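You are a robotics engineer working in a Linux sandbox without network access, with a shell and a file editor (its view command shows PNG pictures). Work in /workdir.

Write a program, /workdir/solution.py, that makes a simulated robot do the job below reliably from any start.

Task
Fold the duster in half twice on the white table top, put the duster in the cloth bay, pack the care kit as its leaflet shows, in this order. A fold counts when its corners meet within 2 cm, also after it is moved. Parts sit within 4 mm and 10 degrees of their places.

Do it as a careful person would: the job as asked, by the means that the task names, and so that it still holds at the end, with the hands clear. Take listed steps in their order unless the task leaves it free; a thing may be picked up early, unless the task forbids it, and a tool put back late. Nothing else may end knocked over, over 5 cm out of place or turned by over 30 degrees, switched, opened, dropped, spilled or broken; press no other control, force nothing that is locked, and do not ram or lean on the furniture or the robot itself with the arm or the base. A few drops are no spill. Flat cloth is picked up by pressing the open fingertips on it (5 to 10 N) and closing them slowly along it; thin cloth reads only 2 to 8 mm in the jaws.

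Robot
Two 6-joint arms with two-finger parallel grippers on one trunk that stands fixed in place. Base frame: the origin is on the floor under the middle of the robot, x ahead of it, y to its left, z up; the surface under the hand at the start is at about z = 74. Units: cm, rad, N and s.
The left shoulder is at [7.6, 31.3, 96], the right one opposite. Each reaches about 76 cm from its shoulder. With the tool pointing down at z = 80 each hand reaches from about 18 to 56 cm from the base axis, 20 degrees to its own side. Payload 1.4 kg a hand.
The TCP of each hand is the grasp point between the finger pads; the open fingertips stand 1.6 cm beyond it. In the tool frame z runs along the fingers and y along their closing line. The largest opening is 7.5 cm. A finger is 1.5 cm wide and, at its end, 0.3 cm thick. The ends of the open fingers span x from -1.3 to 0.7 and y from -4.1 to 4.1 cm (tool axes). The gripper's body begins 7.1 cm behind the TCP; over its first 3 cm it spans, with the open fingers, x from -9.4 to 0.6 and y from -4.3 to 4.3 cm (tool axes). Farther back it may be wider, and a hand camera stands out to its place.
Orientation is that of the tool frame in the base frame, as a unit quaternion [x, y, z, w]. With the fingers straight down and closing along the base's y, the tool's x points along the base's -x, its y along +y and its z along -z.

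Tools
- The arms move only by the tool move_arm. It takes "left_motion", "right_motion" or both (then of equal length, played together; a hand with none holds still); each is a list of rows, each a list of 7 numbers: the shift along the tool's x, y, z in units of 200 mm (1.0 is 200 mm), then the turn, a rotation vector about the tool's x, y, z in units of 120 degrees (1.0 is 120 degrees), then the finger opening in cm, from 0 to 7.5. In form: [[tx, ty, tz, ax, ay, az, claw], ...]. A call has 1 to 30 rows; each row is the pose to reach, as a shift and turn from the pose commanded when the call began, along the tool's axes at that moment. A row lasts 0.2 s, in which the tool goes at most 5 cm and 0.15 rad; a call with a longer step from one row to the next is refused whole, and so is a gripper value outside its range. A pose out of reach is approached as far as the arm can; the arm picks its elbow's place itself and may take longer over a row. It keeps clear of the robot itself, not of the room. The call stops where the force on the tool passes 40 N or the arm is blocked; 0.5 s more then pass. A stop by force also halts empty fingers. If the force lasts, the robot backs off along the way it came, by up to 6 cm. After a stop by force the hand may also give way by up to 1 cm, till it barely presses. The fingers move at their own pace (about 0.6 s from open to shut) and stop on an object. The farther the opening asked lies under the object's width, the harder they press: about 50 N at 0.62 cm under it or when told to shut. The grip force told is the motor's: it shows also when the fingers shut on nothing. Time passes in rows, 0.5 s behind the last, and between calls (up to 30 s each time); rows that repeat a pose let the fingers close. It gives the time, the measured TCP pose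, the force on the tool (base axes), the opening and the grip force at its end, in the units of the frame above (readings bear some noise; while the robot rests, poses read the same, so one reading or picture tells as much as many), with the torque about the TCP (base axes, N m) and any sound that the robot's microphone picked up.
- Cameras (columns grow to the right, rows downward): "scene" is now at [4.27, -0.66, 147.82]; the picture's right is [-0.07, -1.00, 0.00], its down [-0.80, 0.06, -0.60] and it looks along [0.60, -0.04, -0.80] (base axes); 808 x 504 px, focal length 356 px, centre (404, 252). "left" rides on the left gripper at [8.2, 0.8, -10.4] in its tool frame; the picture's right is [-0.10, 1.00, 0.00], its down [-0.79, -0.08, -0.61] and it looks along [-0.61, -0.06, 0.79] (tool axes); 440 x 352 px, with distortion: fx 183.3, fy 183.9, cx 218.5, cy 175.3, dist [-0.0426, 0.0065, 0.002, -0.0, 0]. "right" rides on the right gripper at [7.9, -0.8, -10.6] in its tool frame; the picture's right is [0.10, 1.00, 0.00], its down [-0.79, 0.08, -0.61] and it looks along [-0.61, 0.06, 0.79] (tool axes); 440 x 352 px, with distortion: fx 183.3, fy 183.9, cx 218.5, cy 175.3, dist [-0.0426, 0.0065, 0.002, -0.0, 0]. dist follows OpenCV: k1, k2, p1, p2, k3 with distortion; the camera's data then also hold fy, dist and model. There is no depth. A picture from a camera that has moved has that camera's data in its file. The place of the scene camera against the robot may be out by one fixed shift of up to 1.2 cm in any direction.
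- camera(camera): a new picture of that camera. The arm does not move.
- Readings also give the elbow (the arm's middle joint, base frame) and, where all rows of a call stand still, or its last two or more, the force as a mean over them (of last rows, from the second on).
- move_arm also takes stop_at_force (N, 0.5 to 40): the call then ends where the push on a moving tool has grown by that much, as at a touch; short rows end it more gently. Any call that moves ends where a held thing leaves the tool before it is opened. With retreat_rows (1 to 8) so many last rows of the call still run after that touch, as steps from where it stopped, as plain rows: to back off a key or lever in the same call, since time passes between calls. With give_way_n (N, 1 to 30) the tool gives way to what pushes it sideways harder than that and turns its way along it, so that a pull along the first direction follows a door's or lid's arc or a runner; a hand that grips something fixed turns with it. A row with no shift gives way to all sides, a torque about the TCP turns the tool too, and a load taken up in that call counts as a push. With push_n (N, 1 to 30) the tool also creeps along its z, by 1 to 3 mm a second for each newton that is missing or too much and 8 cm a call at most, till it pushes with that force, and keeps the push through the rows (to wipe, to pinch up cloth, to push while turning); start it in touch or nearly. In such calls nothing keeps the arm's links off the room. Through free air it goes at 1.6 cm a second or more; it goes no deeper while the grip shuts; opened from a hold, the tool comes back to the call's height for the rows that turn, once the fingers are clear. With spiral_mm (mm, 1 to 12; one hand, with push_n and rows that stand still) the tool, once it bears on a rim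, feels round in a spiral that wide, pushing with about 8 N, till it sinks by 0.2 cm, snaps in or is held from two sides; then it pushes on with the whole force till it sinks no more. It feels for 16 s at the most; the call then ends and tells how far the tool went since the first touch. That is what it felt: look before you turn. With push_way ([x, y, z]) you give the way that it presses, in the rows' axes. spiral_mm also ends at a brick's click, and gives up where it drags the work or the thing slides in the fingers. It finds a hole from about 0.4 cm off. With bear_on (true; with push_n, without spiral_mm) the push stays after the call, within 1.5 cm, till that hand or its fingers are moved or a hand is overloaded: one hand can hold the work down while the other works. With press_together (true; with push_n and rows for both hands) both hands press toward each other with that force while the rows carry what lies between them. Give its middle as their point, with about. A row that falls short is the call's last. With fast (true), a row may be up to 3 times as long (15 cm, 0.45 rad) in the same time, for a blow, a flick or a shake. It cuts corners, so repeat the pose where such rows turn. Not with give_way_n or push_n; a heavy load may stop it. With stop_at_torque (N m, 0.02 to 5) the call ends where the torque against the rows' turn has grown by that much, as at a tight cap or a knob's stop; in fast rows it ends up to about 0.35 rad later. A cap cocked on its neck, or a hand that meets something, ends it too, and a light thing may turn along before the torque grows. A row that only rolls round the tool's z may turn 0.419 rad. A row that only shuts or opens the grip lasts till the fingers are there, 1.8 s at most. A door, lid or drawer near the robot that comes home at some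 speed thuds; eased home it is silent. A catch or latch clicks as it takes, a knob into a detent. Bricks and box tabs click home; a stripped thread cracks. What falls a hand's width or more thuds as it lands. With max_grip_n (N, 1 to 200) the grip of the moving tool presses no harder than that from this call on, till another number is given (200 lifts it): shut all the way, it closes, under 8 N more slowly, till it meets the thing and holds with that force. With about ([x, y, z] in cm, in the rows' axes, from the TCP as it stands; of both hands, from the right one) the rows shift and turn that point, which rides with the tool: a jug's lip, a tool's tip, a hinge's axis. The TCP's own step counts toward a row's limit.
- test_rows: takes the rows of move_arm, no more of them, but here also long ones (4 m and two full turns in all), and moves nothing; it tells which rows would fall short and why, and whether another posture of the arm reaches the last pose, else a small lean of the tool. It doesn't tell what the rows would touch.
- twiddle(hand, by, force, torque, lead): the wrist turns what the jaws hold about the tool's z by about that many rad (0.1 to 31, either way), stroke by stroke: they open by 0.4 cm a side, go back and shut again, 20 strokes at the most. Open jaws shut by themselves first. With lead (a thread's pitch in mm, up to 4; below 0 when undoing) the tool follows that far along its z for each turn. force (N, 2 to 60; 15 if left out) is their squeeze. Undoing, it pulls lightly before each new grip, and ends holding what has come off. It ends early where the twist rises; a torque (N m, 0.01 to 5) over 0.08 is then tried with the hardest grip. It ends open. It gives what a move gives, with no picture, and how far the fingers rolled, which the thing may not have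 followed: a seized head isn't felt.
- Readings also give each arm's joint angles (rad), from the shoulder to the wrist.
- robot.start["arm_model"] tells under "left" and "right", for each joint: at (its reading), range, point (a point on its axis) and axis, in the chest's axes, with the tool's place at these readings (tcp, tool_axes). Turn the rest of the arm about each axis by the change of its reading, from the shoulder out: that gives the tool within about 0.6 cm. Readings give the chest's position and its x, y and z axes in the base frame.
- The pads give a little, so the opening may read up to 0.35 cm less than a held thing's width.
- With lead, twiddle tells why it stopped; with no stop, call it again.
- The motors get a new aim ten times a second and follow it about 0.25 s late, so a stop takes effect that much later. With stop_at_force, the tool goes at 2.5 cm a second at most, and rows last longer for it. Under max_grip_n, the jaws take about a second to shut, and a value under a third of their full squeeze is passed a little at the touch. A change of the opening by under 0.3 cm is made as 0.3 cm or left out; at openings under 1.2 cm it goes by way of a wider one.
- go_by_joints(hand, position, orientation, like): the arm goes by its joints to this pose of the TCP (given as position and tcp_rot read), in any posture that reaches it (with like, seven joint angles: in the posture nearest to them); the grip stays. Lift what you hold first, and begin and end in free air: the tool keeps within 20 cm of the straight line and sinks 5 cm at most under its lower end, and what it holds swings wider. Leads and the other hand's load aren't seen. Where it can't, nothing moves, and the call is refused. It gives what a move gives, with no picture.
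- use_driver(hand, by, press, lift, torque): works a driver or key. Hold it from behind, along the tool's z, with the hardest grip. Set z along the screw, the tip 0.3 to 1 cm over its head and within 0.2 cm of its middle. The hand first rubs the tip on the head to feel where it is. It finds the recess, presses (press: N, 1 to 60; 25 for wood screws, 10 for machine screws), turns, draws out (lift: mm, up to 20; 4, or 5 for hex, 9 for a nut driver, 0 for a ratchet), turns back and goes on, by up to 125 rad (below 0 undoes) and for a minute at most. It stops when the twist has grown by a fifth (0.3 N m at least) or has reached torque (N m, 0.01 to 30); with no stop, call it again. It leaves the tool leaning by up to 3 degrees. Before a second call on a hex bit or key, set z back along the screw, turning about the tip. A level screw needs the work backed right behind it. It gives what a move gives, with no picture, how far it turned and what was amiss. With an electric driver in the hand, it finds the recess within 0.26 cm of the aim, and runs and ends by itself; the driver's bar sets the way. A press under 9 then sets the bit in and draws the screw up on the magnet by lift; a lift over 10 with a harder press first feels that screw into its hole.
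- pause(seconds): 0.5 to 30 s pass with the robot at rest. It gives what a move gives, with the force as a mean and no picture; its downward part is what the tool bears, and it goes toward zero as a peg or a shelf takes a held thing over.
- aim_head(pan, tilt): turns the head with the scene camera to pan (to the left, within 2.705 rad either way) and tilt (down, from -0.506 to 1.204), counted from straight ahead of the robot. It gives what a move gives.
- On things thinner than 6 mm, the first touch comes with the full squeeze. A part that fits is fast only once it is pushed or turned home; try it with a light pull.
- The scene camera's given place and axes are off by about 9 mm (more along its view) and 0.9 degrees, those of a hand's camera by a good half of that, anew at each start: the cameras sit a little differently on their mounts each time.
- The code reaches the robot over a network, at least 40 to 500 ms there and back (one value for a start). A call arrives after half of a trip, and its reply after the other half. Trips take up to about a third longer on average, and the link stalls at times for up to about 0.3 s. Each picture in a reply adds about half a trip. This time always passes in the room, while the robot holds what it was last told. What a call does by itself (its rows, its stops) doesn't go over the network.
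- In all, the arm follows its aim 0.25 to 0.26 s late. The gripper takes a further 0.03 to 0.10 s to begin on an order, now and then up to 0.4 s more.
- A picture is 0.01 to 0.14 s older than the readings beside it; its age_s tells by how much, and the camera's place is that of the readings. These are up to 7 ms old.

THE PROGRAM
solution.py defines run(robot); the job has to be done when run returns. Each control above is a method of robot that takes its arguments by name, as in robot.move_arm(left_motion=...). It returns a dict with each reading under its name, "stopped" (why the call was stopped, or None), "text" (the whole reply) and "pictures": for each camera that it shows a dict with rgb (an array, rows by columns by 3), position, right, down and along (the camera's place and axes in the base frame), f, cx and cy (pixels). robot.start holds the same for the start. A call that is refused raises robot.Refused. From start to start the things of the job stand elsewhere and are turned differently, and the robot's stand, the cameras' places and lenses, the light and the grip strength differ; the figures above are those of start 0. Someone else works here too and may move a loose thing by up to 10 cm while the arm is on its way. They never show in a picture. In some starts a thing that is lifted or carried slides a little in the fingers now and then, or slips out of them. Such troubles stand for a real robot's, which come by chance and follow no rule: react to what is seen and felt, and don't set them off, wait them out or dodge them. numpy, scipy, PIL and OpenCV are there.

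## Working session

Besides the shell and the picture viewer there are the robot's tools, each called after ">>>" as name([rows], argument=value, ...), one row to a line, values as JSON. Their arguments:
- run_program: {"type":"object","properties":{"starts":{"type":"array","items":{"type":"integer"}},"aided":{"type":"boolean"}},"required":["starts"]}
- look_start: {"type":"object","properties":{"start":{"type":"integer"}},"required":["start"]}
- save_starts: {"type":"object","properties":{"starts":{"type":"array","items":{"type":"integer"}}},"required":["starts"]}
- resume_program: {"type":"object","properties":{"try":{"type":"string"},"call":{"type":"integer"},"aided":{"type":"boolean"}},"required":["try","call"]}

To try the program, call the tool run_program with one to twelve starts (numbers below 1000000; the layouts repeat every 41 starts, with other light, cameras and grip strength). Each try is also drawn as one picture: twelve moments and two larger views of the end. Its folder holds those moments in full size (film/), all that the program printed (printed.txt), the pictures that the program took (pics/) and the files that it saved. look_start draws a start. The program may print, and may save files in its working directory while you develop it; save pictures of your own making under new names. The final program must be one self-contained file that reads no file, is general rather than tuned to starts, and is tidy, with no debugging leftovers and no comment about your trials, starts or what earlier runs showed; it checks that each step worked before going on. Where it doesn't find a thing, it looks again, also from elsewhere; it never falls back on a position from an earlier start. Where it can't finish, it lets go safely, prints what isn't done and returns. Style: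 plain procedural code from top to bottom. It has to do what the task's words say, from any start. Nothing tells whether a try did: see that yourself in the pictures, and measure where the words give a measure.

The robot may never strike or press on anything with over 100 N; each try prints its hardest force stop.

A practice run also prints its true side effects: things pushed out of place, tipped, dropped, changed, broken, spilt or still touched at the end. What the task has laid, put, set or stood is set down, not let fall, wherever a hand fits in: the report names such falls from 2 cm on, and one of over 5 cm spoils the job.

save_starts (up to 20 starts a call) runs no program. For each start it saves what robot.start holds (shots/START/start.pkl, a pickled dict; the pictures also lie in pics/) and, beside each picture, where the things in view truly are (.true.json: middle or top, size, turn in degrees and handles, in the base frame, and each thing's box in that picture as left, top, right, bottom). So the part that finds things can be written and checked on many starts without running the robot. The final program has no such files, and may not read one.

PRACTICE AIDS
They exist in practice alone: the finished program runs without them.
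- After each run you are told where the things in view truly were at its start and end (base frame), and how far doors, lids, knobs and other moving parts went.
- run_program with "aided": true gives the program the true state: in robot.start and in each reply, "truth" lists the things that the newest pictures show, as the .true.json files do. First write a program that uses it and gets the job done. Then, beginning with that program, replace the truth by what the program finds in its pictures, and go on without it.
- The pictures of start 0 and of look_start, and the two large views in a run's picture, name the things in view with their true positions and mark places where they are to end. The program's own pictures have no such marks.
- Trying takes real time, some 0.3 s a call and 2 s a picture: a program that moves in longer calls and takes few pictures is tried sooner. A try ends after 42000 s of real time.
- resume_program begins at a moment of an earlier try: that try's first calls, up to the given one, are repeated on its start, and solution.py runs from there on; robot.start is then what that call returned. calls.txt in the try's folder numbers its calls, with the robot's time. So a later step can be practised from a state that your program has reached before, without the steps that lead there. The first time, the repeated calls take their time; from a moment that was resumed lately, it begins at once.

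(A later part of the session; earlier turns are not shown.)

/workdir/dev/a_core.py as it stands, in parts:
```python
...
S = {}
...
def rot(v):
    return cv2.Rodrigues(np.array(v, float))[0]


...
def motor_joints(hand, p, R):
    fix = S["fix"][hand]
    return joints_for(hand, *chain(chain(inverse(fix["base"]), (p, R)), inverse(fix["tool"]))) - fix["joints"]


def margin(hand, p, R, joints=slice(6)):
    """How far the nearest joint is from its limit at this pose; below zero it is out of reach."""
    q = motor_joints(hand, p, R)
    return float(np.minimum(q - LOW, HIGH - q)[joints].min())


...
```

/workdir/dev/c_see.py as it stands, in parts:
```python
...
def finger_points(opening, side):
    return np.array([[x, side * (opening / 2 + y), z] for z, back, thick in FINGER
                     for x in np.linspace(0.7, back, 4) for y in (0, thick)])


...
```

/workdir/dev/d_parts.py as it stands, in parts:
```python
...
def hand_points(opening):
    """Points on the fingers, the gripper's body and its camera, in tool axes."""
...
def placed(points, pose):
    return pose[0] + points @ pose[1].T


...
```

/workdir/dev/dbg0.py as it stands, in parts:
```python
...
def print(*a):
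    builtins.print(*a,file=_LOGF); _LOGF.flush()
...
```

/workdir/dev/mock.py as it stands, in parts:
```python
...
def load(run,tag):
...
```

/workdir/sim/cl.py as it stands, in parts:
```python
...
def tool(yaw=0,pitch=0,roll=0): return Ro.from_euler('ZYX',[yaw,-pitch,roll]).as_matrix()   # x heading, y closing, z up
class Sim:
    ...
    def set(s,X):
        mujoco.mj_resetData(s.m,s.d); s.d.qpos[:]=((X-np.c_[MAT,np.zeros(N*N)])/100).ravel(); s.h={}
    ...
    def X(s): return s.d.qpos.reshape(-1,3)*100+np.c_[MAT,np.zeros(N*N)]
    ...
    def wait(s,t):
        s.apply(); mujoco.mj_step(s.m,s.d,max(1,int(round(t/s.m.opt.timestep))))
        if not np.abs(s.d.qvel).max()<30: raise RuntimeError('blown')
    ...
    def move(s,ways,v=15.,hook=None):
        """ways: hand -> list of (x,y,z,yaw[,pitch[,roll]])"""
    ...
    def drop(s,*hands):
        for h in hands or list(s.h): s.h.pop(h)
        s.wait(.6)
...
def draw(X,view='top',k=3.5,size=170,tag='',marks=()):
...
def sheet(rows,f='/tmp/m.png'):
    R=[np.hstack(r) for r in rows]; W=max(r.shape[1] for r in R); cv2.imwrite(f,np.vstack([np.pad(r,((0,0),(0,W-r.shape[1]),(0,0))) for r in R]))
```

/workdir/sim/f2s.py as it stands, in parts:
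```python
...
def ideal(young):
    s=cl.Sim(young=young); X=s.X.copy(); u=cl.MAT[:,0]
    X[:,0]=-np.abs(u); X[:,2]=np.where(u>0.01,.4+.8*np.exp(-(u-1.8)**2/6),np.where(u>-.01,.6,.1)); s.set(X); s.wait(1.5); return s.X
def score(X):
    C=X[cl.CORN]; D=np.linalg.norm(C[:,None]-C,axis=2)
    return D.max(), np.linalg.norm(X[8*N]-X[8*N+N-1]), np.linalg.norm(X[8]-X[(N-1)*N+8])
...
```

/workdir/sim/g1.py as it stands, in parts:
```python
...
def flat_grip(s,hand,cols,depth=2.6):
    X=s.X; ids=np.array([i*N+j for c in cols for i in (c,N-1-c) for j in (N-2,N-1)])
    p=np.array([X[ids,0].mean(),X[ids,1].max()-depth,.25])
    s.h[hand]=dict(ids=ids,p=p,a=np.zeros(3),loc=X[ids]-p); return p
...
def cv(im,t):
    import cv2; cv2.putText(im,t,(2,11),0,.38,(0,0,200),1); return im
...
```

```bash
cd /workdir/dev; sed -n 1,200p d_parts.py
```

```text
# ---------------------------------------------------------------- what stands where

SEEN = 0.3


def find_table(view):
    """The middle of the table top: its outline is tried round about the caddy and the duster."""
    spots = grid(S["caddy"][0][:2] + [0, 18], S["caddy"][0][:2] + [26, 46], 0.5)
    return best_pose(TABLE, [view], spots, TABLE_Z, [np.eye(3)])[1][0][:2]


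def block(low, high):
    """An obstacle (pose, half sizes, is round) that is square to the base frame."""
    low, high = np.array(low, float), np.array(high, float)
    return ((low + high) / 2, np.eye(3)), (high - low) / 2, False


def obstacles(without=()):
    """Everything that a hand has to keep off, by name."""
    x, y = S["table"]
    things = {name: (pose, PARTS[name]["size"] / 2, PARTS[name]["round"]) for name, pose in S["parts"].items()}
    things["caddy"] = (raised(S["caddy"], 1.55), np.append(CADDY_HALF, 1.55), False)
    things["bay"] = (chain(S["caddy"], (np.array([BAY_X, 0, 2.0]), np.eye(3))), np.array([11.0, 11.0, 2.0]), False)
    things["plate"] = block((-20, -PLATE[1], 78), PLATE - [0.5, 0, 0.5])
    things["leaflet"] = block((x + 8, y - 54, 70), (x + 34, y + 1, 101))
    things["next table"] = block((0, y + 61, 70), (x + 40, y + 120, 78))
    if S["duster"] is not None:
        things["duster"] = S["duster"]
    return {name: thing for name, thing in things.items() if name not in without}


def distances(points, thing):
    (p, R), half, is_round = thing
    q = (points - p) @ R
    over = np.abs(q) - half
    if is_round:
        over = np.stack([np.hypot(q[..., 0], q[..., 1]) - half[0], over[..., 2]], -1)
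    return np.linalg.norm(np.maximum(over, 0), axis=-1) + np.minimum(over.max(-1), 0)


def clearance(points, things):
    return min(float(distances(points, thing).min()) for thing in things.values())


def hand_points(opening):
    """Points on the fingers, the gripper's body and its camera, in tool axes."""
    body = [[-4.4 + 5 * math.cos(a), 5 * math.sin(a), z] for a in np.arange(10) * math.pi / 5
            for z in (-7.1, -10.0, -14.0, -18.0)]
    rail = [[x, y, -7.1] for x in (0.6, -2.0, -4.5, -7.0) for y in np.linspace(-7, 7, 7)]
    camera = [[8.6 + x, y, -11.4 + z] for x in (-1.7, 1.7) for y in (-2.2, 0, 2.2) for z in (-1.7, 1.7)]
    return np.vstack([finger_points(opening, 1), finger_points(opening, -1), body, rail, camera, [[4.0, 0, -11.0]]])


def placed(points, pose):
    return pose[0] + points @ pose[1].T


def table_spots(step, border):
    x, y = S["table"]
    return grid((max(x - 34 + border, 17), y - 59 + border), (x + 34 - border, y + 59 - border), step)


def is_upright(pose):
    return pose[1][2, 2] > 0.95


def search_part(name, views, near=None, stands=False):
    """Looks for the part in these pictures wherever nothing else is known to be. Gives its support and pose."""
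    spots = table_spots(0.5, 1.5)
    if near is not None:
        spots = spots[np.linalg.norm(spots - near[:2], axis=1) < 6]
    places = np.column_stack([spots, np.full(len(spots), TABLE_Z + 1)])
    things = obstacles((name, "duster", "plate", "caddy", "bay"))
    free = np.min([distances(places, thing) - 2 * (key == "leaflet") for key, thing in things.items()], 0) > 0.3
    x, y, _ = ((places - S["caddy"][0]) @ S["caddy"][1]).T
    on_caddy = (np.abs(x) < CADDY_HALF[0]) & (np.abs(y) < CADDY_HALF[1])
    levels = [(TABLE_Z, ~on_caddy)]
    if not stands:
        levels += [(TABLE_Z + FOAM_Z, on_caddy & (x < BAY_X - BAY_HALF)), (TABLE_Z + 0.9, on_caddy & (x > BAY_X - BAY_HALF))]
    found = [(0.0, None)]
    for level, there in levels:
        for fallen in (False,) if stands else (False, True):
            if (free & there).any():
                score, pose = find_part(name, views, spots[free & there], level, fallen)
                found.append((score - 0.04 * fallen - 0.1 * (level > TABLE_Z), pose))
    print("search", name, len(views), *["%.2f %s" % (a, b[0].round(1)) for a, b in found if b and a > 0.2], S["truth"].get(TN[name], {}).get("centre"))  # DEV
    return max(found, key=lambda pair: pair[0])


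def overviews(spot, hand=None):
    """Two pictures of the spot by a hand's camera, from well above everything and from either side."""
    hand, views = hand or ("left" if spot[1] > -5 else "right"), []
    park(other_hand(hand))
    for side in (-0.4, 0.4):
        reach = np.clip(norm(spot[:2] - BASE[hand][:2]) - 4, 24, 42)
        p = at(BASE[hand][:2] + reach * heading(bearing(hand, spot) - side / 2), 93.0)
        p[0] = max(p[0], 27.0)
        here = S["aim"][hand]
        travel({hand: [with_room(hand, raised(here, max(0.0, 93 - here[0][2]))),
                       (p, tool(bearing(hand, spot) + side, 0.1 if reach > 30 else -0.1))]})
        views.append(look(hand))
    return views


def locate(name):
    """Finds a part that is not where it was thought to be: from the head, then from close by with a hand's camera."""
    last = S["parts"].pop(name, None)
    park("left", "right")
    views = [look("scene")]
    middle = at(S["table"] + [-10, 25], TABLE_Z)
    spots = [None, S.pop("lost at", middle if last is None else last[0]), middle, middle - [0, 35, 0],
             middle + [-14, 12, 0], S["caddy"][0], middle + [22, 10, 0]]
    for spot in spots:
        if spot is not None:
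            views += overviews(spot)
        score, pose = search_part(name, views)
        if score > 0.25:
            close = overviews(pose[0])
            score, pose = search_part(name, views[:1] + close, pose[0])
            if score > 0.42:
                S["parts"][name] = pose
                return
            views += close
    raise Failed(f"the part '{name}' is not to be found")


def check_parts():
    """Looks whether the loose parts still stand where they were, and finds those again that have been moved."""
    view = look("scene")
    for name, (p, R) in list(S["parts"].items()):
        places = np.column_stack([grid(p[:2] - 1.2, p[:2] + 1.2, 0.3), np.full(81, p[2])])
        score = float(support(PARTS[name], [view], places, R).max())
        before, at_the_time = S["shown"].get(name, (0.0, p))
        S["shown"][name] = (score, p)
        if name not in S["packed"] and score < 0.4 * before and norm(p - at_the_time) < 0.5:
            print("moved?", name, score, before)  # DEV
            del S["shown"][name]
            locate(name)


# ---------------------------------------------------------------- planning a part's move

GRIP_HEIGHT = {"pot": 5.2, "tin": 4.65, "bottle": 6.2, "cork": 6.0, **{stick: 5.7 for stick in STICKS}}


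def grasp_of(name, pitch, crosswise):
    """The tool's pose in the part's frame, and how wide the part is between the fingers.
    At full stretch only the fingertips take it."""
    size, R = PARTS[name]["size"], tool(math.pi / 2 * crosswise, pitch)
    short = 0.22 * size[crosswise] * (pitch > 1.0)
    pad = at(-short * heading(math.pi / 2 * crosswise), GRIP_HEIGHT[name] - 1.0 - size[2] / 2)
    return (pad - R @ [-0.3, 0, 1.0], R), size[1 - crosswise]


def variants(name, pose):
    """The poses in which the part looks the same."""
    count = 24 if PARTS[name]["round"] else 2 if name == "cork" else 4
    ends = [pose] if PARTS[name]["round"] or is_upright(pose) else [pose, (pose[0], pose[1] @ rot([math.pi, 0, 0]))]
    return [turned(end, 2 * math.pi * k / count) for end in ends for k in range(count)]


def tool_on(pose, grasp):
    """The tool's pose for this grasp of a part at pose, with the fingertips kept off the table."""
    held_at = chain(pose, grasp)
    return raised(held_at, max(0.0, TABLE_Z + 0.35 - placed(finger_points(2, 1), held_at)[:, 2].min()))


def behind_plate(held_at, point):
    """Whether the robot's plate hides the point from the camera of a hand at this pose."""
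    eye = placed(np.array([8.0, 0, -10.5]), held_at)
    x, y, _ = eye + (point - eye) * (eye[2] - PLATE[2]) / (eye[2] - point[2])
    return eye[2] > PLATE[2] and x < PLATE[0] + 1.2 and abs(y) < PLATE[1]


def easiest(hand, options, grasp, opening, things, limit=math.inf):
    """Of (cost, part's pose) options the cheapest at which the hand can hold the part, clear of everything."""
    ranked = []
    for cost, pose in options:
        held_at = tool_on(pose, grasp)
        q = motor_joints(hand, *held_at)
        spare = min((q - LOW).min(), (HIGH - q).min())
        if spare > 0.04 and abs(held_at[1][2, 1]) < 0.15:
            ranked.append((cost + 0.25 * abs(q[5]) + 0.3 * abs(q[4]) + 2 * max(0.0, 0.3 - spare), pose, held_at))
    best, points = None, hand_points(opening)
    for cost, pose, held_at in sorted(ranked, key=lambda entry: entry[0]):
        if cost >= limit:
            break
        cloud = placed(points, held_at)
        room = min(clearance(cloud, things), cloud[:, 2].min() - TABLE_Z + 0.5)
        cost += 0.8 * max(0.0, 1.5 - room)
        cost += 0.4 * behind_plate(held_at, pose[0] - 2 * UP)
        if room > 0.3 and cost < limit and has_room(hand, held_at):
            best, limit = (cost, pose), cost
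    return best


def plan_move(hand, name, goals, pitches, without=()):
    """The best way for a hand to take the part and set it at one of the (cost, pose) goals, or None."""
```

```bash
cd /workdir/sim; cat > g3.py <<'E'
import cl, numpy as np, math, sys, time
from multiprocessing import Pool
from f2s import ideal, score
from g1 import flat_grip, cv
N=cl.N
WAYS={'a90':([(0.5,1.2,45),(3,4,70),(8,6,90),(14,6.5,90),(19,5,90)],90),
 'a105':([(0.5,1.2,45),(3,4,70),(8,6,100),(14,6.5,120),(19,5,115)],105),
 'a95':([(0.5,1.2,45),(3,4,70),(8,6,100),(14,6.5,120),(19,5,110)],95),
 'drag':([(-1,1.2,45),(-7,1.5,70),(-4,4,80),(1,6,100),(7,6.5,120),(12,5,127)],130),
 'lower':([(0.5,1.2,45),(3,3,80),(8,4,110),(14,4.5,125),(19,4,115)],105)}
def job(a):
    young,cols,kind=a; X=ideal(young); s=cl.Sim(young=young,mu=1.0,mut=0.7); s.set(X); s.wait(.1); pics=[]
    sh=lambda t='',v='top':pics.append(cl.draw(s.X,v,k=4.5,size=140,tag=t))
    p=flat_grip(s,'a',cols); inset=p[0]-X[N-1,0]
    tgt=lambda: s.X[[0,(N-1)*N],:2].mean(0)
    s.move({'a':[(p[0],p[1]-g,z,0,0,math.radians(f)) for g,z,f in WAYS[kind][0]]},10,hook=lambda:sh())
    sh('','front')
    for r,z in [(3,3.5),(0.8,1.9),(0,1.2)]:
        t=tgt(); s.move({'a':[(t[0]+inset,t[1]+3.1+r,z,0,0,math.radians(WAYS[kind][1]))]},6)
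    sh('down'); s.drop(); s.wait(.3); sc=score(s.X); sh('%.1f %.1f %.1f'%sc); pics[-6]=cv(pics[-6],f'{young:.0e} {cols} {kind}')
    return pics[-6:]
if __name__=='__main__':
    t=time.time()
    args=[(y,c,k) for k in WAYS for c in((1,2),) for y in(6e4,1.6e5)]
    with Pool(2) as P: out=P.map(job,args)
    cl.sheet([out[i]+out[i+1] for i in range(0,len(out),2)]); print(time.time()-t)
E
python3 g3.py
cd /workdir/dev; cat > t17.py <<'E'
from mock import *
M=load('128_start14','half'); S=M.S
for h in M.SIDE: S['fix'][h].update(base=(np.zeros(3),np.eye(3)),tool=(np.zeros(3),np.eye(3)),joints=np.zeros(6))
def pose(tip,R): return np.array(tip)-R@M.TIP,R
print('helper right at crease')
for xc in (28.6,33):
  for pitch in (0.1,0.2,0.3):
    print(xc,pitch,[ (y,round(M.margin('right',*pose((xc,y,74.1),M.tool(math.pi/2,pitch))),2)) for y in range(12,26,2)])
print('roller left final')
for xc in (28.6,33):
  for phi in (0.0,0.3,0.5):
    for t in (0.2,0.4,0.6):
      print(xc,phi,t,[ (y,round(M.margin('left',*pose((xc+11.4,y,75.3),M.rot([t,0,0])@M.tool(0,phi))),2)) for y in range(-10,6,2)])
print('ramp')
for xc in (28.6,33):
  for phi in (0.0,0.3,0.5):
    for t in (0.7,0.85,1.0):
      P=pose((xc+11.4,18,74.1+1.3*math.sin(t)),M.rot([-t,0,0])@M.tool(0,phi)); c=M.placed(M.hand_points(2.6),P)
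      print(xc,phi,t,round(M.margin('left',*P),2),M.motor_joints('left',*P).round(2),'low body',(c[len(M.finger_points(2,1))*2:,2].min()-74).round(1))
E
python3 t17.py
```

```text
67.50134348869324
helper right at crease
28.6 0.1 [(12, 0.5), (14, 0.3), (16, -0.01), (18, -0.31), (20, -0.31), (22, -0.31), (24, -0.31)]
28.6 0.2 [(12, 0.7), (14, 0.55), (16, 0.36), (18, 0.11), (20, -0.31), (22, -0.31), (24, -0.31)]
28.6 0.3 [(12, 0.87), (14, 0.74), (16, 0.6), (18, 0.43), (20, 0.2), (22, -0.31), (24, -0.31)]
33 0.1 [(12, 0.25), (14, -0.1), (16, -0.31), (18, -0.31), (20, -0.31), (22, -0.31), (24, -0.31)]
33 0.2 [(12, 0.5), (14, 0.32), (16, 0.04), (18, -0.31), (20, -0.31), (22, -0.31), (24, -0.31)]
33 0.3 [(12, 0.69), (14, 0.55), (16, 0.38), (18, 0.15), (20, -0.31), (22, -0.31), (24, -0.31)]
roller left final
28.6 0.0 0.2 [(-10, -0.31), (-8, -0.31), (-6, -0.31), (-4, -0.31), (-2, -0.24), (0, 0.16), (2, 0.32), (4, 0.39)]
28.6 0.0 0.4 [(-10, -0.31), (-8, -0.31), (-6, -0.31), (-4, -0.31), (-2, -0.31), (0, -0.31), (2, -0.31), (4, 0.05)]
28.6 0.0 0.6 [(-10, -0.31), (-8, -0.31), (-6, -0.31), (-4, -0.31), (-2, -0.31), (0, -0.31), (2, -0.31), (4, -0.31)]
28.6 0.3 0.2 [(-10, -0.31), (-8, -0.02), (-6, 0.27), (-4, 0.46), (-2, 0.61), (0, 0.7), (2, 0.77), (4, 0.82)]
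28.6 0.3 0.4 [(-10, -0.31), (-8, -0.31), (-6, -0.31), (-4, -0.31), (-2, 0.17), (0, 0.38), (2, 0.48), (4, 0.56)]
28.6 0.3 0.6 [(-10, -0.31), (-8, -0.31), (-6, -0.31), (-4, -0.31), (-2, -0.31), (0, -0.31), (2, 0.08), (4, 0.24)]
28.6 0.5 0.2 [(-10, 0.25), (-8, 0.46), (-6, 0.62), (-4, 0.76), (-2, 0.88), (0, 0.97), (2, 1.04), (4, 1.05)]
28.6 0.5 0.4 [(-10, -0.31), (-8, -0.31), (-6, 0.16), (-4, 0.39), (-2, 0.57), (0, 0.69), (2, 0.77), (4, 0.85)]
28.6 0.5 0.6 [(-10, -0.31), (-8, -0.31), (-6, -0.31), (-4, -0.31), (-2, 0.07), (0, 0.34), (2, 0.46), (4, 0.56)]
33 0.0 0.2 [(-10, -0.31), (-8, -0.31), (-6, -0.31), (-4, -0.31), (-2, -0.31), (0, -0.31), (2, -0.31), (4, -0.03)]
33 0.0 0.4 [(-10, -0.31), (-8, -0.31), (-6, -0.31), (-4, -0.31), (-2, -0.31), (0, -0.31), (2, -0.31), (4, -0.31)]
33 0.0 0.6 [(-10, -0.31), (-8, -0.31), (-6, -0.31), (-4, -0.31), (-2, -0.31), (0, -0.31), (2, -0.31), (4, -0.31)]
33 0.3 0.2 [(-10, -0.31), (-8, -0.31), (-6, -0.31), (-4, 0.08), (-2, 0.31), (0, 0.47), (2, 0.6), (4, 0.71)]
33 0.3 0.4 [(-10, -0.31), (-8, -0.31), (-6, -0.31), (-4, -0.31), (-2, -0.31), (0, -0.08), (2, 0.22), (4, 0.41)]
33 0.3 0.6 [(-10, -0.31), (-8, -0.31), (-6, -0.31), (-4, -0.31), (-2, -0.31), (0, -0.31), (2, -0.31), (4, -0.31)]
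33 0.5 0.2 [(-10, -0.31), (-8, 0.16), (-6, 0.38), (-4, 0.55), (-2, 0.68), (0, 0.8), (2, 0.91), (4, 1.0)]
33 0.5 0.4 [(-10, -0.31), (-8, -0.31), (-6, -0.31), (-4, 0.06), (-2, 0.32), (0, 0.5), (2, 0.64), (4, 0.77)]
33 0.5 0.6 [(-10, -0.31), (-8, -0.31), (-6, -0.31), (-4, -0.31), (-2, -0.31), (0, -0.04), (2, 0.27), (4, 0.47)]
ramp
28.6 0.0 0.7 0.84 [-0.01  0.8   1.82  0.52 -0.7  -0.01] low body 3.1
28.6 0.0 0.85 0.69 [ 0.04  0.86  1.79  0.54 -0.85  0.07] low body 1.6
28.6 0.0 1.0 0.54 [ 0.09  0.94  1.74  0.6  -0.99  0.16] low body 0.0
28.6 0.3 0.7 0.82 [ 0.    0.61  2.23 -0.08 -0.66 -0.24] low body 2.6
28.6 0.3 0.85 0.71 [ 0.06  0.67  2.23 -0.14 -0.83 -0.24] low body 1.2
28.6 0.3 1.0 0.55 [ 0.11  0.75  2.21 -0.2  -0.98 -0.25] low body -0.3
28.6 0.5 0.7 0.59 [-0.01  0.56  2.47 -0.51 -0.59 -0.39] low body 2.0
28.6 0.5 0.85 0.59 [ 0.06  0.64  2.46 -0.62 -0.75 -0.44] low body 0.7
28.6 0.5 1.0 0.6 [ 0.11  0.74  2.45 -0.75 -0.91 -0.51] low body -0.7
33 0.0 0.7 0.84 [-0.01  0.92  1.56  0.65 -0.7  -0.01] low body 3.1
33 0.0 0.85 0.69 [ 0.04  0.98  1.53  0.67 -0.85  0.06] low body 1.6
33 0.0 1.0 0.54 [ 0.08  1.05  1.48  0.73 -1.    0.14] low body 0.0
33 0.3 0.7 0.87 [ 0.    0.7   2.02  0.03 -0.66 -0.24] low body 2.6
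33 0.3 0.85 0.71 [ 0.06  0.76  2.02 -0.02 -0.82 -0.25] low body 1.2
33 0.3 1.0 0.56 [ 0.1   0.83  2.01 -0.09 -0.98 -0.27] low body -0.3
33 0.5 0.7 0.78 [-0.01  0.64  2.27 -0.39 -0.6  -0.39] low body 2.0
33 0.5 0.85 0.78 [ 0.05  0.71  2.27 -0.49 -0.75 -0.45] low body 0.7
33 0.5 1.0 0.64 [ 0.1   0.79  2.26 -0.62 -0.9  -0.53] low body -0.7
```

View /tmp/m.png

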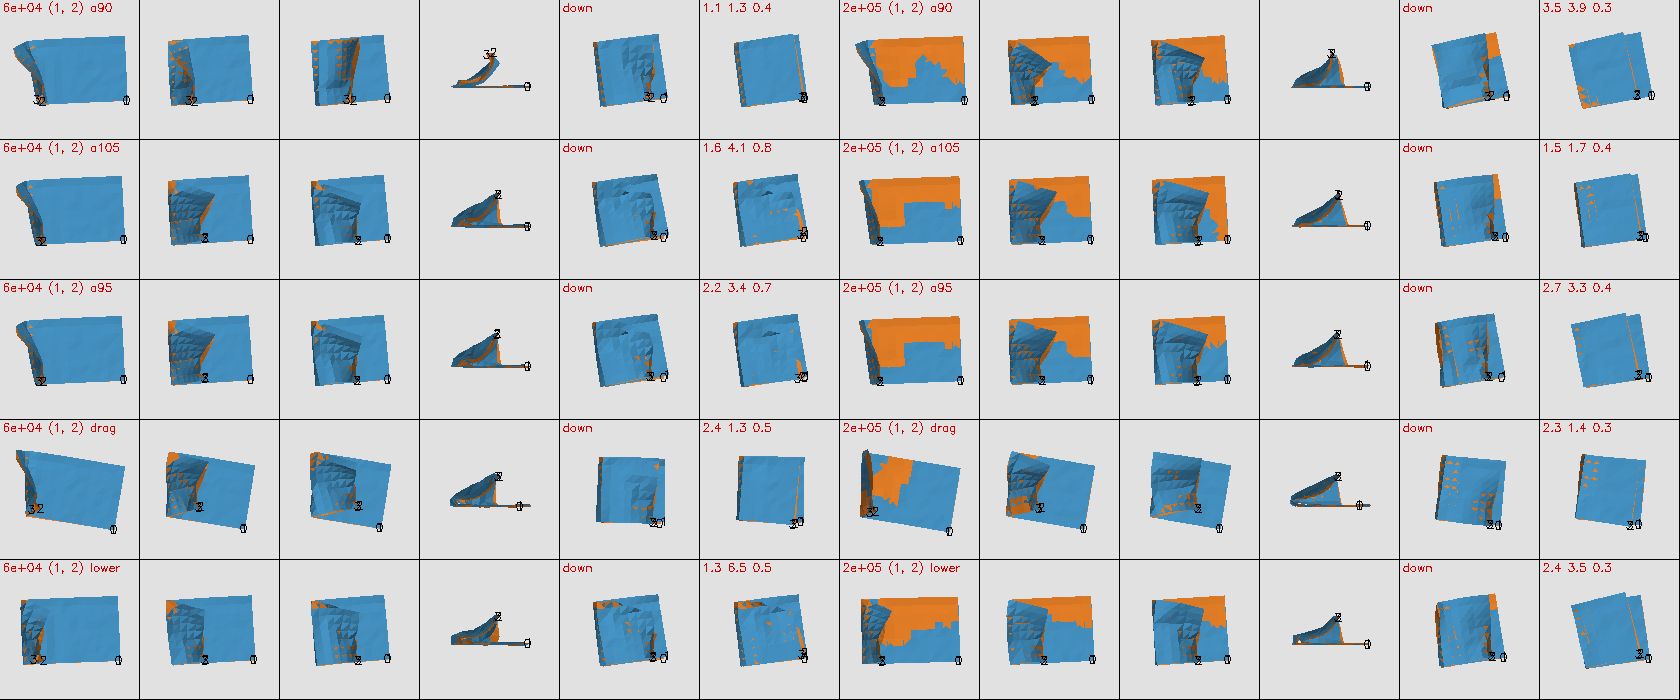

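```bash
cd /workdir/runs; for r in 151* 152* 153* 154* 155* 156* 160* 161* 162*; do echo $r $(ls --time-style=full-iso -ltr $r | awk 'NR==2{print $7}') $(ls --time-style=full-iso -lt $r | awk 'NR==2{print $7}'); done; for s in 1 7 15 19 25 27 30; do echo == $s; grep -E "FOLDED|TURNED|MARK|is_strip" 165_start$s/log.txt | cut -c1-150; done; head -5 165_start1/calls.txt; cat ../dev/sel.py ../dev/vv.py ../dev/b.sh
```

```text
151_start14 00:00:00.000000000 13:23:01.426435925
152_start14 00:00:00.000000000 13:24:53.290440643
153_start14 00:00:00.000000000 13:27:12.618446520
154_start14 00:00:00.000000000 13:29:07.186451352
155_start14 00:00:00.000000000 13:31:08.726456478
156_start14 00:00:00.000000000 13:33:06.434461443
160_start14 00:00:00.000000000 13:58:21.146525331
161_start14 00:00:00.000000000 14:01:40.838533754
162_start14 00:00:00.000000000 14:04:31.866540968
== 1
 381.2 MARK edge25
 457.6 FOLDED (0.0 0.0 0.3) (0.0 0.1 0.8) True
 469.6 is_strip 15.124998092651367 29.874996185302734 0.9655110112259251
 495.0 TURNED (-0.2 0.1 0.3) (-0.0 0.2 0.8)
 497.0 MARK turned45
 497.0 is_strip 14.872892379760742 29.71578598022461 0.9638470057358017
 614.3 MARK packet70
== 7
 426.2 MARK edge31
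 487.7 FOLDED (-0.6 0.3 1.1) (0.3 0.5 0.2) False
 577.5 MARK edge58
 644.9 FOLDED (0.1 0.1 0.5) (0.6 -0.3 0.5) True
 655.8 is_strip 14.995216369628906 29.70417594909668 0.9668665156533631
 679.8 TURNED (-0.0 0.2 0.7) (0.6 -0.2 0.4)
 681.1 MARK turned78
 681.1 is_strip 14.846043586730957 30.17586898803711 0.9559739494847157
 741.2 TURNED (-0.5 0.0 0.3) (0.6 -0.2 0.6)
 742.6 MARK turned88
== 15
 404.5 MARK edge30
 468.9 FOLDED (0.3 -1.3 0.2) (0.5 1.1 0.3) True
 480.1 is_strip 14.607400894165039 30.124492645263672 0.9487734463799078
 504.2 TURNED (0.4 -1.6 0.3) (0.4 1.2 0.2)
 505.6 MARK turned50
 505.6 is_strip 14.801251411437988 31.126129150390625 0.9070412026734183
 609.2 MARK packet75
== 19
 405.7 MARK edge32
 473.1 FOLDED (-0.1 1.2 1.3) (0.5 0.0 0.7) True
 483.9 is_strip 15.238441467285156 30.137332916259766 0.9479343038177773
 507.6 TURNED (-0.2 1.1 1.5) (0.4 0.0 0.7)
 508.9 MARK turned52
 508.9 is_strip 14.772334098815918 30.24464225769043 0.9539818506573906
 567.7 TURNED (-0.0 0.5 0.4) (0.3 0.3 0.8)
 569.0 MARK turned62
 987.1 MARK edge93
== 25
 787.7 MARK edge41
 860.1 MARK edge49
 934.5 FOLDED (-0.4 -0.1 0.4) (-0.1 0.1 0.6) True
 946.6 is_strip 15.081300735473633 29.63848876953125 0.9609036115871028
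 972.6 TURNED (-0.7 0.1 0.4) (-0.0 0.1 0.7)
 974.5 MARK turned69
 974.5 is_strip 14.72991943359375 29.85177993774414 0.9648573026955561
1090.9 MARK packet94
== 27
 346.5 MARK edge26
 687.5 MARK edge64
 748.9 FOLDED (-3.5 -2.7 1.6) (-6.4 -0.5 0.1) True
 759.5 is_strip 14.780424118041992 29.73153305053711 0.9524610332082571
 782.8 TURNED (-3.7 -2.6 1.6) (-6.1 -0.1 0.0)
 784.1 MARK turned84
 784.1 is_strip 14.644344329833984 30.085514068603516 0.9424497399077565
 877.7 MARK packet109
== 30
 441.0 MARK edge30
 510.4 FOLDED (-6.7 -0.8 0.2) (-6.7 -0.5 0.5) True
 521.9 is_strip 14.571805000305176 29.662166595458984 0.9513394770958158
 547.0 TURNED (-6.8 -0.5 0.2) (-6.5 -0.3 0.5)
 548.8 MARK turned50
 548.8 is_strip 14.546867370605469 29.31002426147461 0.9566735197444615
 657.4 MARK packet75
 706.7 MARK bay79
1 0.2 s test_rows
2 3.9 s move_arm
3 5.3 s aim_head
4 5.6 s camera
5 9.1 s move_arm
"""sel.py regex size run_dir...: montage of the debug pictures whose names match; one row per run."""
import sys,glob,cv2,numpy as np,os,re
rx,H=re.compile(sys.argv[1]),int(sys.argv[2]); rows=[]
for a in sys.argv[3:]:
    d,*r=a.split(':'); lo,hi=map(int,r) if r else (0,999)
    for dd in sorted(glob.glob('/workdir/runs/'+d)):
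        cur=[]
        for f in sorted(glob.glob(dd+'/s[0-9]*.png')):
            b=os.path.basename(f)
            if not (lo<=int(b[1:4])<=hi and rx.search(b)): continue
            im=cv2.imread(f)
            if im.shape[:2]==(352,440) and not os.environ.get('FULL'): im=im[70:330,80:360]
            im=cv2.resize(im,(im.shape[1]*H//im.shape[0],H),interpolation=cv2.INTER_AREA)
            cv2.putText(im,('' if cur else dd.split('start')[-1]+': ')+b[1:-4].lstrip('0'),(2,12),0,0.42,(0,0,255),1)
            if cur and sum(c.shape[1] for c in cur)+im.shape[1]>int(os.environ.get('W',2000)): rows.append(np.hstack(cur)); cur=[]
            cur.append(im)
        if cur: rows.append(np.hstack(cur))
W=max(r.shape[1] for r in rows)
cv2.imwrite('/tmp/m.png',np.vstack([np.pad(r,((0,0),(0,W-r.shape[1]),(0,0))) for r in rows]))
"""vv.py glob k: enhanced crops of view pickles"""
import sys,glob,pickle,cv2,numpy as np
fs=sorted(sum((glob.glob('/workdir/runs/'+g) for g in sys.argv[3:]),[])); k=float(sys.argv[1]); n=int(sys.argv[2]); ims=[]
for f in fs:
    d=pickle.load(open(f,'rb')); im=d['view']['rgb'][::-1,::-1,::-1][60:320,70:370]
    im=cv2.resize(im,None,fx=k,fy=k,interpolation=cv2.INTER_CUBIC).copy()
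    t=''
    if d['truth']:
        C=np.array(d['truth'][0]); D=np.sort(np.linalg.norm(C[:,None]-C,axis=2).ravel()); t='%.1f %.1f'%(D[7],D[-1])
    cv2.putText(im,f.split('runs/')[1][:-4].replace('start','')+' '+t,(2,14),0,0.5,(255,0,0),1); ims.append(im)
while len(ims)%n: ims.append(ims[0]*0)
cv2.imwrite('/tmp/m.png',np.vstack([np.hstack(ims[i:i+n]) for i in range(0,len(ims),n)]))
#!/bin/bash
# b.sh regex_for_log regex_for_pics height runs...
cd /workdir/dev; date; L=$1; P=$2; H=$3; shift 3
for r in "$@"; do for d in ../runs/$r*; do echo == $d; grep -E "$L" $d/log.txt | cut -c1-230; grep -A12 Traceback $d/printed.txt | tail -4; done; done
W=1900 python3 sel.py "$P" $H $(for r in "$@"; do echo "$r*"; done)
```

```bash
cd /workdir/dev; grep -n "def finger_points" -A14 *.py | grep -E "^(b_cal|c_see)" ; grep -n "def look" -A28 c_see.py; grep -n "def begin" -A22 b_cal.py c_see.py d_parts.py; cat w4.py
```

```text
c_see.py:109:def finger_points(opening, side):
c_see.py-110-    return np.array([[x, side * (opening / 2 + y), z] for z, back, thick in FINGER
c_see.py-111-                     for x in np.linspace(0.7, back, 4) for y in (0, thick)])
c_see.py-112-
c_see.py-113-
c_see.py-114-# ---------------------------------------------------------------- seeing things
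c_see.py-115-
c_see.py-116-def studied(cam):
c_see.py-117-    """Adds to a picture what the searches need: what the robot itself hides, its colours and its edges."""
c_see.py-118-    rgb = cam["rgb"]
c_see.py-119-    pixels = np.dstack(np.meshgrid(np.arange(1.5, rgb.shape[1], 4), np.arange(1.5, rgb.shape[0], 4)))
c_see.py-120-    on_plate = np.zeros(pixels.shape[:2], bool)
c_see.py-121-    for level in PLATE[2] + np.array([0.2, -4.0, -8.0]):
c_see.py-122-        x, y, _ = np.moveaxis(on_plane(cam, pixels, level), -1, 0)
c_see.py-123-        on_plate |= (x < PLATE[0] + 1.2) & (np.abs(y) < PLATE[1]) & (cam["pose"][0][2] > level)
144:def look(name):
145-    return studied(picture(name))
146-
147-
148-def likeness(view, colour):
149-    """For each pixel, from 0 to 1, how well it has this colour."""
150-    if colour not in view["likeness"]:
151-        centre, tolerance = np.float32(COLOURS[colour]).reshape(2, 3)
152-        view["likeness"][colour] = np.exp(-0.5 * (((view["tones"] - centre) / tolerance) ** 2).sum(2))
153-    return view["likeness"][colour]
154-
155-
156-def edges_seen(shape, view, places, R):
157-    """For the shape at each of the places: its edge points, their pixels and normals, and which of them show."""
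158-    points, directions, normals, others, crease = shape["edges"]
159-    points = places[:, None] + points @ R.T
160-    to_camera = view["pose"][0] - points
161-    first, second = ((to_camera * (n @ R.T)).sum(-1) > 0 for n in (normals, others))
162-    pixels = project(view, points)
163-    along = unit(project(view, points + 0.05 * directions @ R.T) - pixels)
164-    shows = ((first != second) | (first & crease)) & (sample(view["free"], pixels, 0) > 0)
165-    return points, pixels, along[..., ::-1] * [-1, 1], shows
166-
167-
168-def support(shape, views, places, R, shaded=False):
169-    """For each of the places, from 0 to 1, how well the pictures show the shape's edges and colours there.
170-    In the shade of a hand, colours count for little."""
171-    sums = np.zeros((4, len(places)))
172-    for view in views:
b_cal.py:149:def begin(robot):
b_cal.py-150-    S.clear()
b_cal.py-151-    S.update(robot=robot, read={}, pose={}, sent={}, aim={}, grip={hand: OPEN for hand in SIDE},
b_cal.py-152-             fix={hand: arm_fix(hand, np.zeros(15), np.zeros(2)) for hand in SIDE})
b_cal.py-153-    S["own gripper"] = {}
b_cal.py-154-    note(robot.start)
b_cal.py-155-    resync("left", "right")

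B = dict(depth=4.2, inset=1.4, lean=0.55, rise=0.4, K=(4.5, 6.0, 7.0, 0.4, 0.85, 0.0), crease=(0.62, 1.5, 4.0, 1.2))
VARIANTS = [B, dict(B, crease=(0.38, 1.2, 4.0, 1.2), K=(5.5, 7.0, 5.5, 0.6, 0.45, 0.2)),
    dict(B, crease=(0.1, 0.7, 4.2, 1.2), K=(5.5, 6.5, 5.5, 0.6, 0.55, 0.2), repitch=[(0, .6, .1, 0), (0, .6, .1, 1.4), (0, .6, .1, 1.4), (1.3, .7, .62, 1.4), (1.3, .7, .62, 0), (1.3, .7, .62, 0), (1.3, 1.5, .62, 0)])]
def run(robot):
    resume(robot, '159_start14', 'moved'); resync('left', 'right')
    S['P'] = VARIANTS[variant() % len(VARIANTS)]; print(S['P']); S['share'] = 0.5
    middle, angle, length, width = rectangle_of(S['outline'])
    ahead = heading(angle); set_layers(ahead); print('START', layers(ahead))
    try:
        pin = take_both_layers(end_corners(middle - ahead * length / 2, -ahead, width), ahead)
        carry_cloth(facing(pin - left_of(ahead) * 6, ahead, 12, [(-2, 7)]), 1.5)
        tent("up", ahead)
    except LostHold:
        print('LOST')
```

```bash
cd /workdir/dev; W=1900 FULL=1 python3 sel.py 'tent|drawn|hang2|down|released' 250 '165_start1:45:72' '165_start25:69:95'; for s in 1 25; do sed -n '/MARK turned/,/MARK packet/p' ../runs/165_start$s/log.txt | cut -c1-210; done; for s in 1 19; do awk '$2>465 && $2<512' ../runs/165_start$s/calls.txt | tr '\n' ';'; echo; done
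```

```text
 497.0 MARK turned45
 497.0 is_strip 14.872892379760742 29.71578598022461 0.9638470057358017
 504.3 corner right 0.82 [29.92 -6.15] [-0.1  0.3] 0.00 (2, array([ 2.8, 14. ])) 
 510.1    bear right -1.00 5.6 [0.04 0.02]
 511.5    bear right -0.92 9.5 [0.02 0.07]
 513.0    bear right 0.59 9.7 [-0.05  0.09]
 514.4    bear right 0.45 8.5 [-0.    0.04]
 515.8    bear right 0.52 8.7 [-0.    0.04]
 517.2    bear right 0.14 7.4 [0.02 0.01]
 522.5    pinch right [31.39 -4.88] open 5.2 down [0.02 0.01 0.11] got [ 2.11 -0.23  0.17] gap 0.17 (2, [-1.5, 11.7, -1.8])
 530.1 corner left 0.80 [30.9   6.73] [ 0.3 -0.4] -0.06 (3, array([0.3, 0.1])) 
 530.1 DRAWN (-0.4 0.0 0.8) (-29.6 -3.4 0.6) (-29.4 -2.0 0.0) max 29.8
 530.1 HEM 12.085366026831634
 534.4 TENT crease top/bottom [[-1.5, -0.6, 0.3], [-1.4, -1.9, 0.1]] tipz 0.72 K [ 2.  10.7  2.5] F 5.9 5.85 0.17 far [60.6  4.1 74.1]
 537.8 TENTRAISED (-0.4 0.0 0.8) (-26.7 -4.1 3.1) (-29.0 -3.8 0.9) max 29.2
 537.8 TENT raised top/bottom [[1.1, -0.6, 3.2], [-1.2, -0.9, 1.0]] tipz 0.75 K [9.3 6.8 6.7] F 0.9 5.85 0.17 far [60.5  4.1 74.1]
 544.8 TENT shut top/bottom [[-1.5, 2.4, 2.9], [-0.6, -1.0, 1.8]] tipz 0.82 K [4.7 7.4 8.2] F 0.2 0.17 0.17 far [60.4  4.2 74.1]
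 547.3 TENT up top/bottom [[0.9, 3.0, 5.1], [0.2, -0.8, 7.6]] tipz 6.56 K [ 0.7 12.5  7.5] F -0.2 0.17 0.17 far [60.2  4.3 74.1]
 553.0 HANG2 (-0.5 0.1 0.9) (-9.5 -1.7 21.2) (-9.5 2.5 25.2) max 27.0
 559.5 corner left 0.69 [43.    5.94] [ 2.9 -3.5] -0.16 (1, array([-0.2,  0.3])) 
 559.5 corner right 0.76 [43.   -8.94] [ 0.6 -2.9] -0.14 (1, array([ 2.1, 14.6])) 
 559.5 far (-0.9 0.0 1.0) (-15.1 -5.0 0.6) (-12.6 3.1 6.6) max 15.9
 563.7 corner left 0.74 [45.9   2.44] [0. 0.] 0.00 (1, array([-0.2,  0.4])) 
 563.7 corner right 0.77 [ 43.6  -11.84] [-0.1  0. ] -0.06 (2, array([-10.6,   9.2])) 
 566.6 DOWN left tip-far [-3.9  -1.58] [[5.5, 1.0, -1.2], [4.6, 1.2, -0.6], [0.9, 0.7, 0.6]]
 566.6 DOWN right tip-far [-3.12  0.21] []
 571.1 RELEASED (-0.8 0.3 0.7) (-12.8 -2.8 2.0) (-3.6 0.6 0.5) max 13.3
 584.2    pat levels {'left': np.float64(0.6356983175704869)} [[-1.7, 0.9, 6.3]]
 588.9 corner left 0.55 [45.9   2.44] [0. 0.] 0.00 (2, array([-3.9, -0.6])) 
 596.2 PATTED (-0.8 0.3 0.7) (-12.5 -2.2 1.5) (-3.3 0.9 0.7) max 12.8
 601.0 corner left 0.55 [45.9   2.44] [0. 0.] 0.00 (2, array([-3.5, -0.5])) 
 601.0 CHK2LEFT (-0.8 0.3 0.6) (-12.1 -2.1 1.3) (-3.2 1.1 0.7) max 12.4
 601.0 MEASURE 2 left None
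 601.0 VERDICT 2 False [1.0, 11.6, 9.5, 3.5, 12.4, 2.6]
 612.4 top 70 loop ([[54.3, 2.3, 74.1], [53.6, 2.7, 74.7], [41.8, 2.3, 75.5], [51.2, 4.1, 74.9]], 0.29, 77.6) area 222 [1.0, 11.8, 9.6, 3.7, 12.6, 2.8]
 614.3 MARK packet70
 974.5 MARK turned69
 974.5 is_strip 14.72991943359375 29.85177993774414 0.9648573026955561
 981.6 corner right 0.83 [29.61 -6.41] [ 0.  -0.1] -0.03 (3, array([ 1.8, 14. ])) 
 987.4    bear right -1.00 6.0 [ 0.   -0.05]
 988.9    bear right -0.81 8.4 [-0.02 -0.02]
 990.3    bear right -0.74 6.2 [-0.01 -0.02]
 991.7    bear right -0.56 7.7 [0.04 0.03]
 993.2    bear right 1.00 9.0 [0.03 0.02]
 994.6    bear right 0.94 7.9 [0.04 0.01]
 999.8    pinch right [31.17 -5.51] open 5.2 down [ 0.04  0.01 -0.14] got [ 2.13 -0.05 -0.09] gap 0.23 (3, [-3.1, 10.6, -0.7])
1007.3 corner left 0.76 [30.02  6.35] [-1.2 -1.9] 0.24 (0, array([0.3, 0.5])) 
1007.3 DRAWN (-0.2 -0.0 0.6) (-28.9 -4.1 1.8) (-29.7 -3.0 0.9) max 29.8
1007.3 HEM 11.044615267296205
1012.0 TENT crease top/bottom [[-1.0, 0.6, 1.1], [-1.8, -0.7, 0.4]] tipz 0.53 K [3.5 9.8 2.4] F 1.5 5.79 0.23 far [58.3  5.  74.1]
1015.0 TENTRAISED (-0.1 -0.1 0.7) (-27.0 -4.2 3.4) (-27.1 -4.0 3.1) max 27.6
1015.0 TENT raised top/bottom [[0.6, -1.1, 3.5], [0.5, -1.3, 3.2]] tipz 0.47 K [8.7 5.9 5.7] F 5.5 5.81 0.23 far [58.3  5.  74.1]
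1019.4    PLAY stopped in row 14 (left hand): the force on the tool passed its limit at 53 N (the readings are from after the stop); the commanded pose is now the measured one []
1022.7 TENT shut top/bottom [[-1.9, 0.8, 4.4], [-1.9, 1.0, 4.6]] tipz 1.23 K [4.4 7.4 7.1] F 0.4 0.2 0.23 far [57.   5.8 74.1]
1025.1 TENT up top/bottom [[-0.2, 1.0, 10.5], [-0.3, 1.4, 10.6]] tipz 6.87 K [ 0.1 12.8  6.7] F -0.4 0.21 0.23 far [56.1  5.7 74.1]
1030.7 HANG2 (0.4 -2.4 0.1) (-3.5 -0.6 28.2) (-3.5 -1.0 28.3) max 28.5
1037.3 corner left 0.80 [43.    5.86] [-0.8  0.1] 0.05 (1, array([ 0.1, -0.8])) 
1037.3 corner right 0.75 [43.   -8.86] [-0.1 -1.7] -0.05 (2, array([-0.6, 14.2])) 
1037.3 far (0.0 -1.6 0.7) (-8.2 -1.2 9.6) (-8.3 -1.6 9.7) max 12.9
1041.2 corner left 0.83 [42.2   5.96] [0. 0.] 0.00 (1, array([ 0.1, -0.8])) 
1041.2 corner right 0.82 [ 42.9  -10.56] [-0.3  0.4] 0.00 (2, array([-0.3, 13.8])) 
1044.1 DOWN left tip-far [-3.55 -1.6 ] [[2.1, -1.3, 2.9], [3.5, 1.3, -1.4], [3.6, -0.2, -0.7], [2.0, -0.9, 2.6]]
1044.1 DOWN right tip-far [-3.53  1.55] []
1048.6 RELEASED (0.1 -1.4 0.5) (0.0 -2.1 1.1) (0.0 -1.9 1.3) max 2.4
1061.8    pat levels {'left': np.float64(0.5090758630889667)} [[-0.3, 0.7, 1.5]]
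1066.5 corner left 0.55 [42.2   5.96] [-0.8 -0.4] 0.00 (1, array([ 0.8, -0.1])) 
1073.9 PATTED (0.1 -1.4 0.4) (0.0 -2.1 1.0) (-0.1 -1.8 1.1) max 2.3
1078.5 corner left 0.81 [42.2   5.96] [0.3 0.3] 0.07 (1, array([-0.3, -0.7])) 
1078.5 CHK2LEFT (0.1 -1.5 0.4) (0.0 -2.1 1.0) (-0.1 -1.8 1.1) max 2.3
1078.5 MEASURE 2 left 2.8 2.4
1078.5 VERDICT 2 False [2.1, 1.6, 0.9, 0.3, 0.8, 2.3]
1089.1 top 94 loop ([[40.5, 3.9, 75.2], [40.5, 5.7, 74.1], [40.7, 4.2, 74.5], [40.6, 3.6, 75.1]], 0.26, 77.6) area 208 [2.1, 1.6, 0.9, 0.3, 0.8, 2.3]
1090.9 MARK packet94
264 467.2 s move_arm;265 469.6 s move_arm;266 469.9 s camera;267 477.1 s move_arm;268 478.5 s move_arm;269 480.1 s move_arm;270 486.4 s move_arm;271 487.6 s move_arm;272 489.0 s move_arm;273 495.0 s move_arm;274 495.4 s camera;275 497.0 s pause;276 497.3 s test_rows;277 497.6 s test_rows;278 497.9 s test_rows;279 504.3 s move_arm;280 504.6 s camera;281 505.2 s test_rows;282 506.6 s move_arm;283 507.9 s move_arm;284 510.1 s move_arm;285 511.5 s move_arm;
355 467.1 s move_arm;356 468.7 s move_arm;357 473.1 s move_arm;358 473.1 s camera;359 473.2 s camera;360 474.9 s move_arm;361 481.5 s move_arm;362 483.9 s move_arm;363 483.9 s camera;364 490.7 s move_arm;365 492.1 s move_arm;366 493.5 s move_arm;367 499.5 s move_arm;368 500.4 s move_arm;369 501.6 s move_arm;370 507.6 s move_arm;371 507.7 s camera;372 508.9 s pause;373 509.0 s test_rows;374 509.0 s test_rows;375 509.1 s test_rows;
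```

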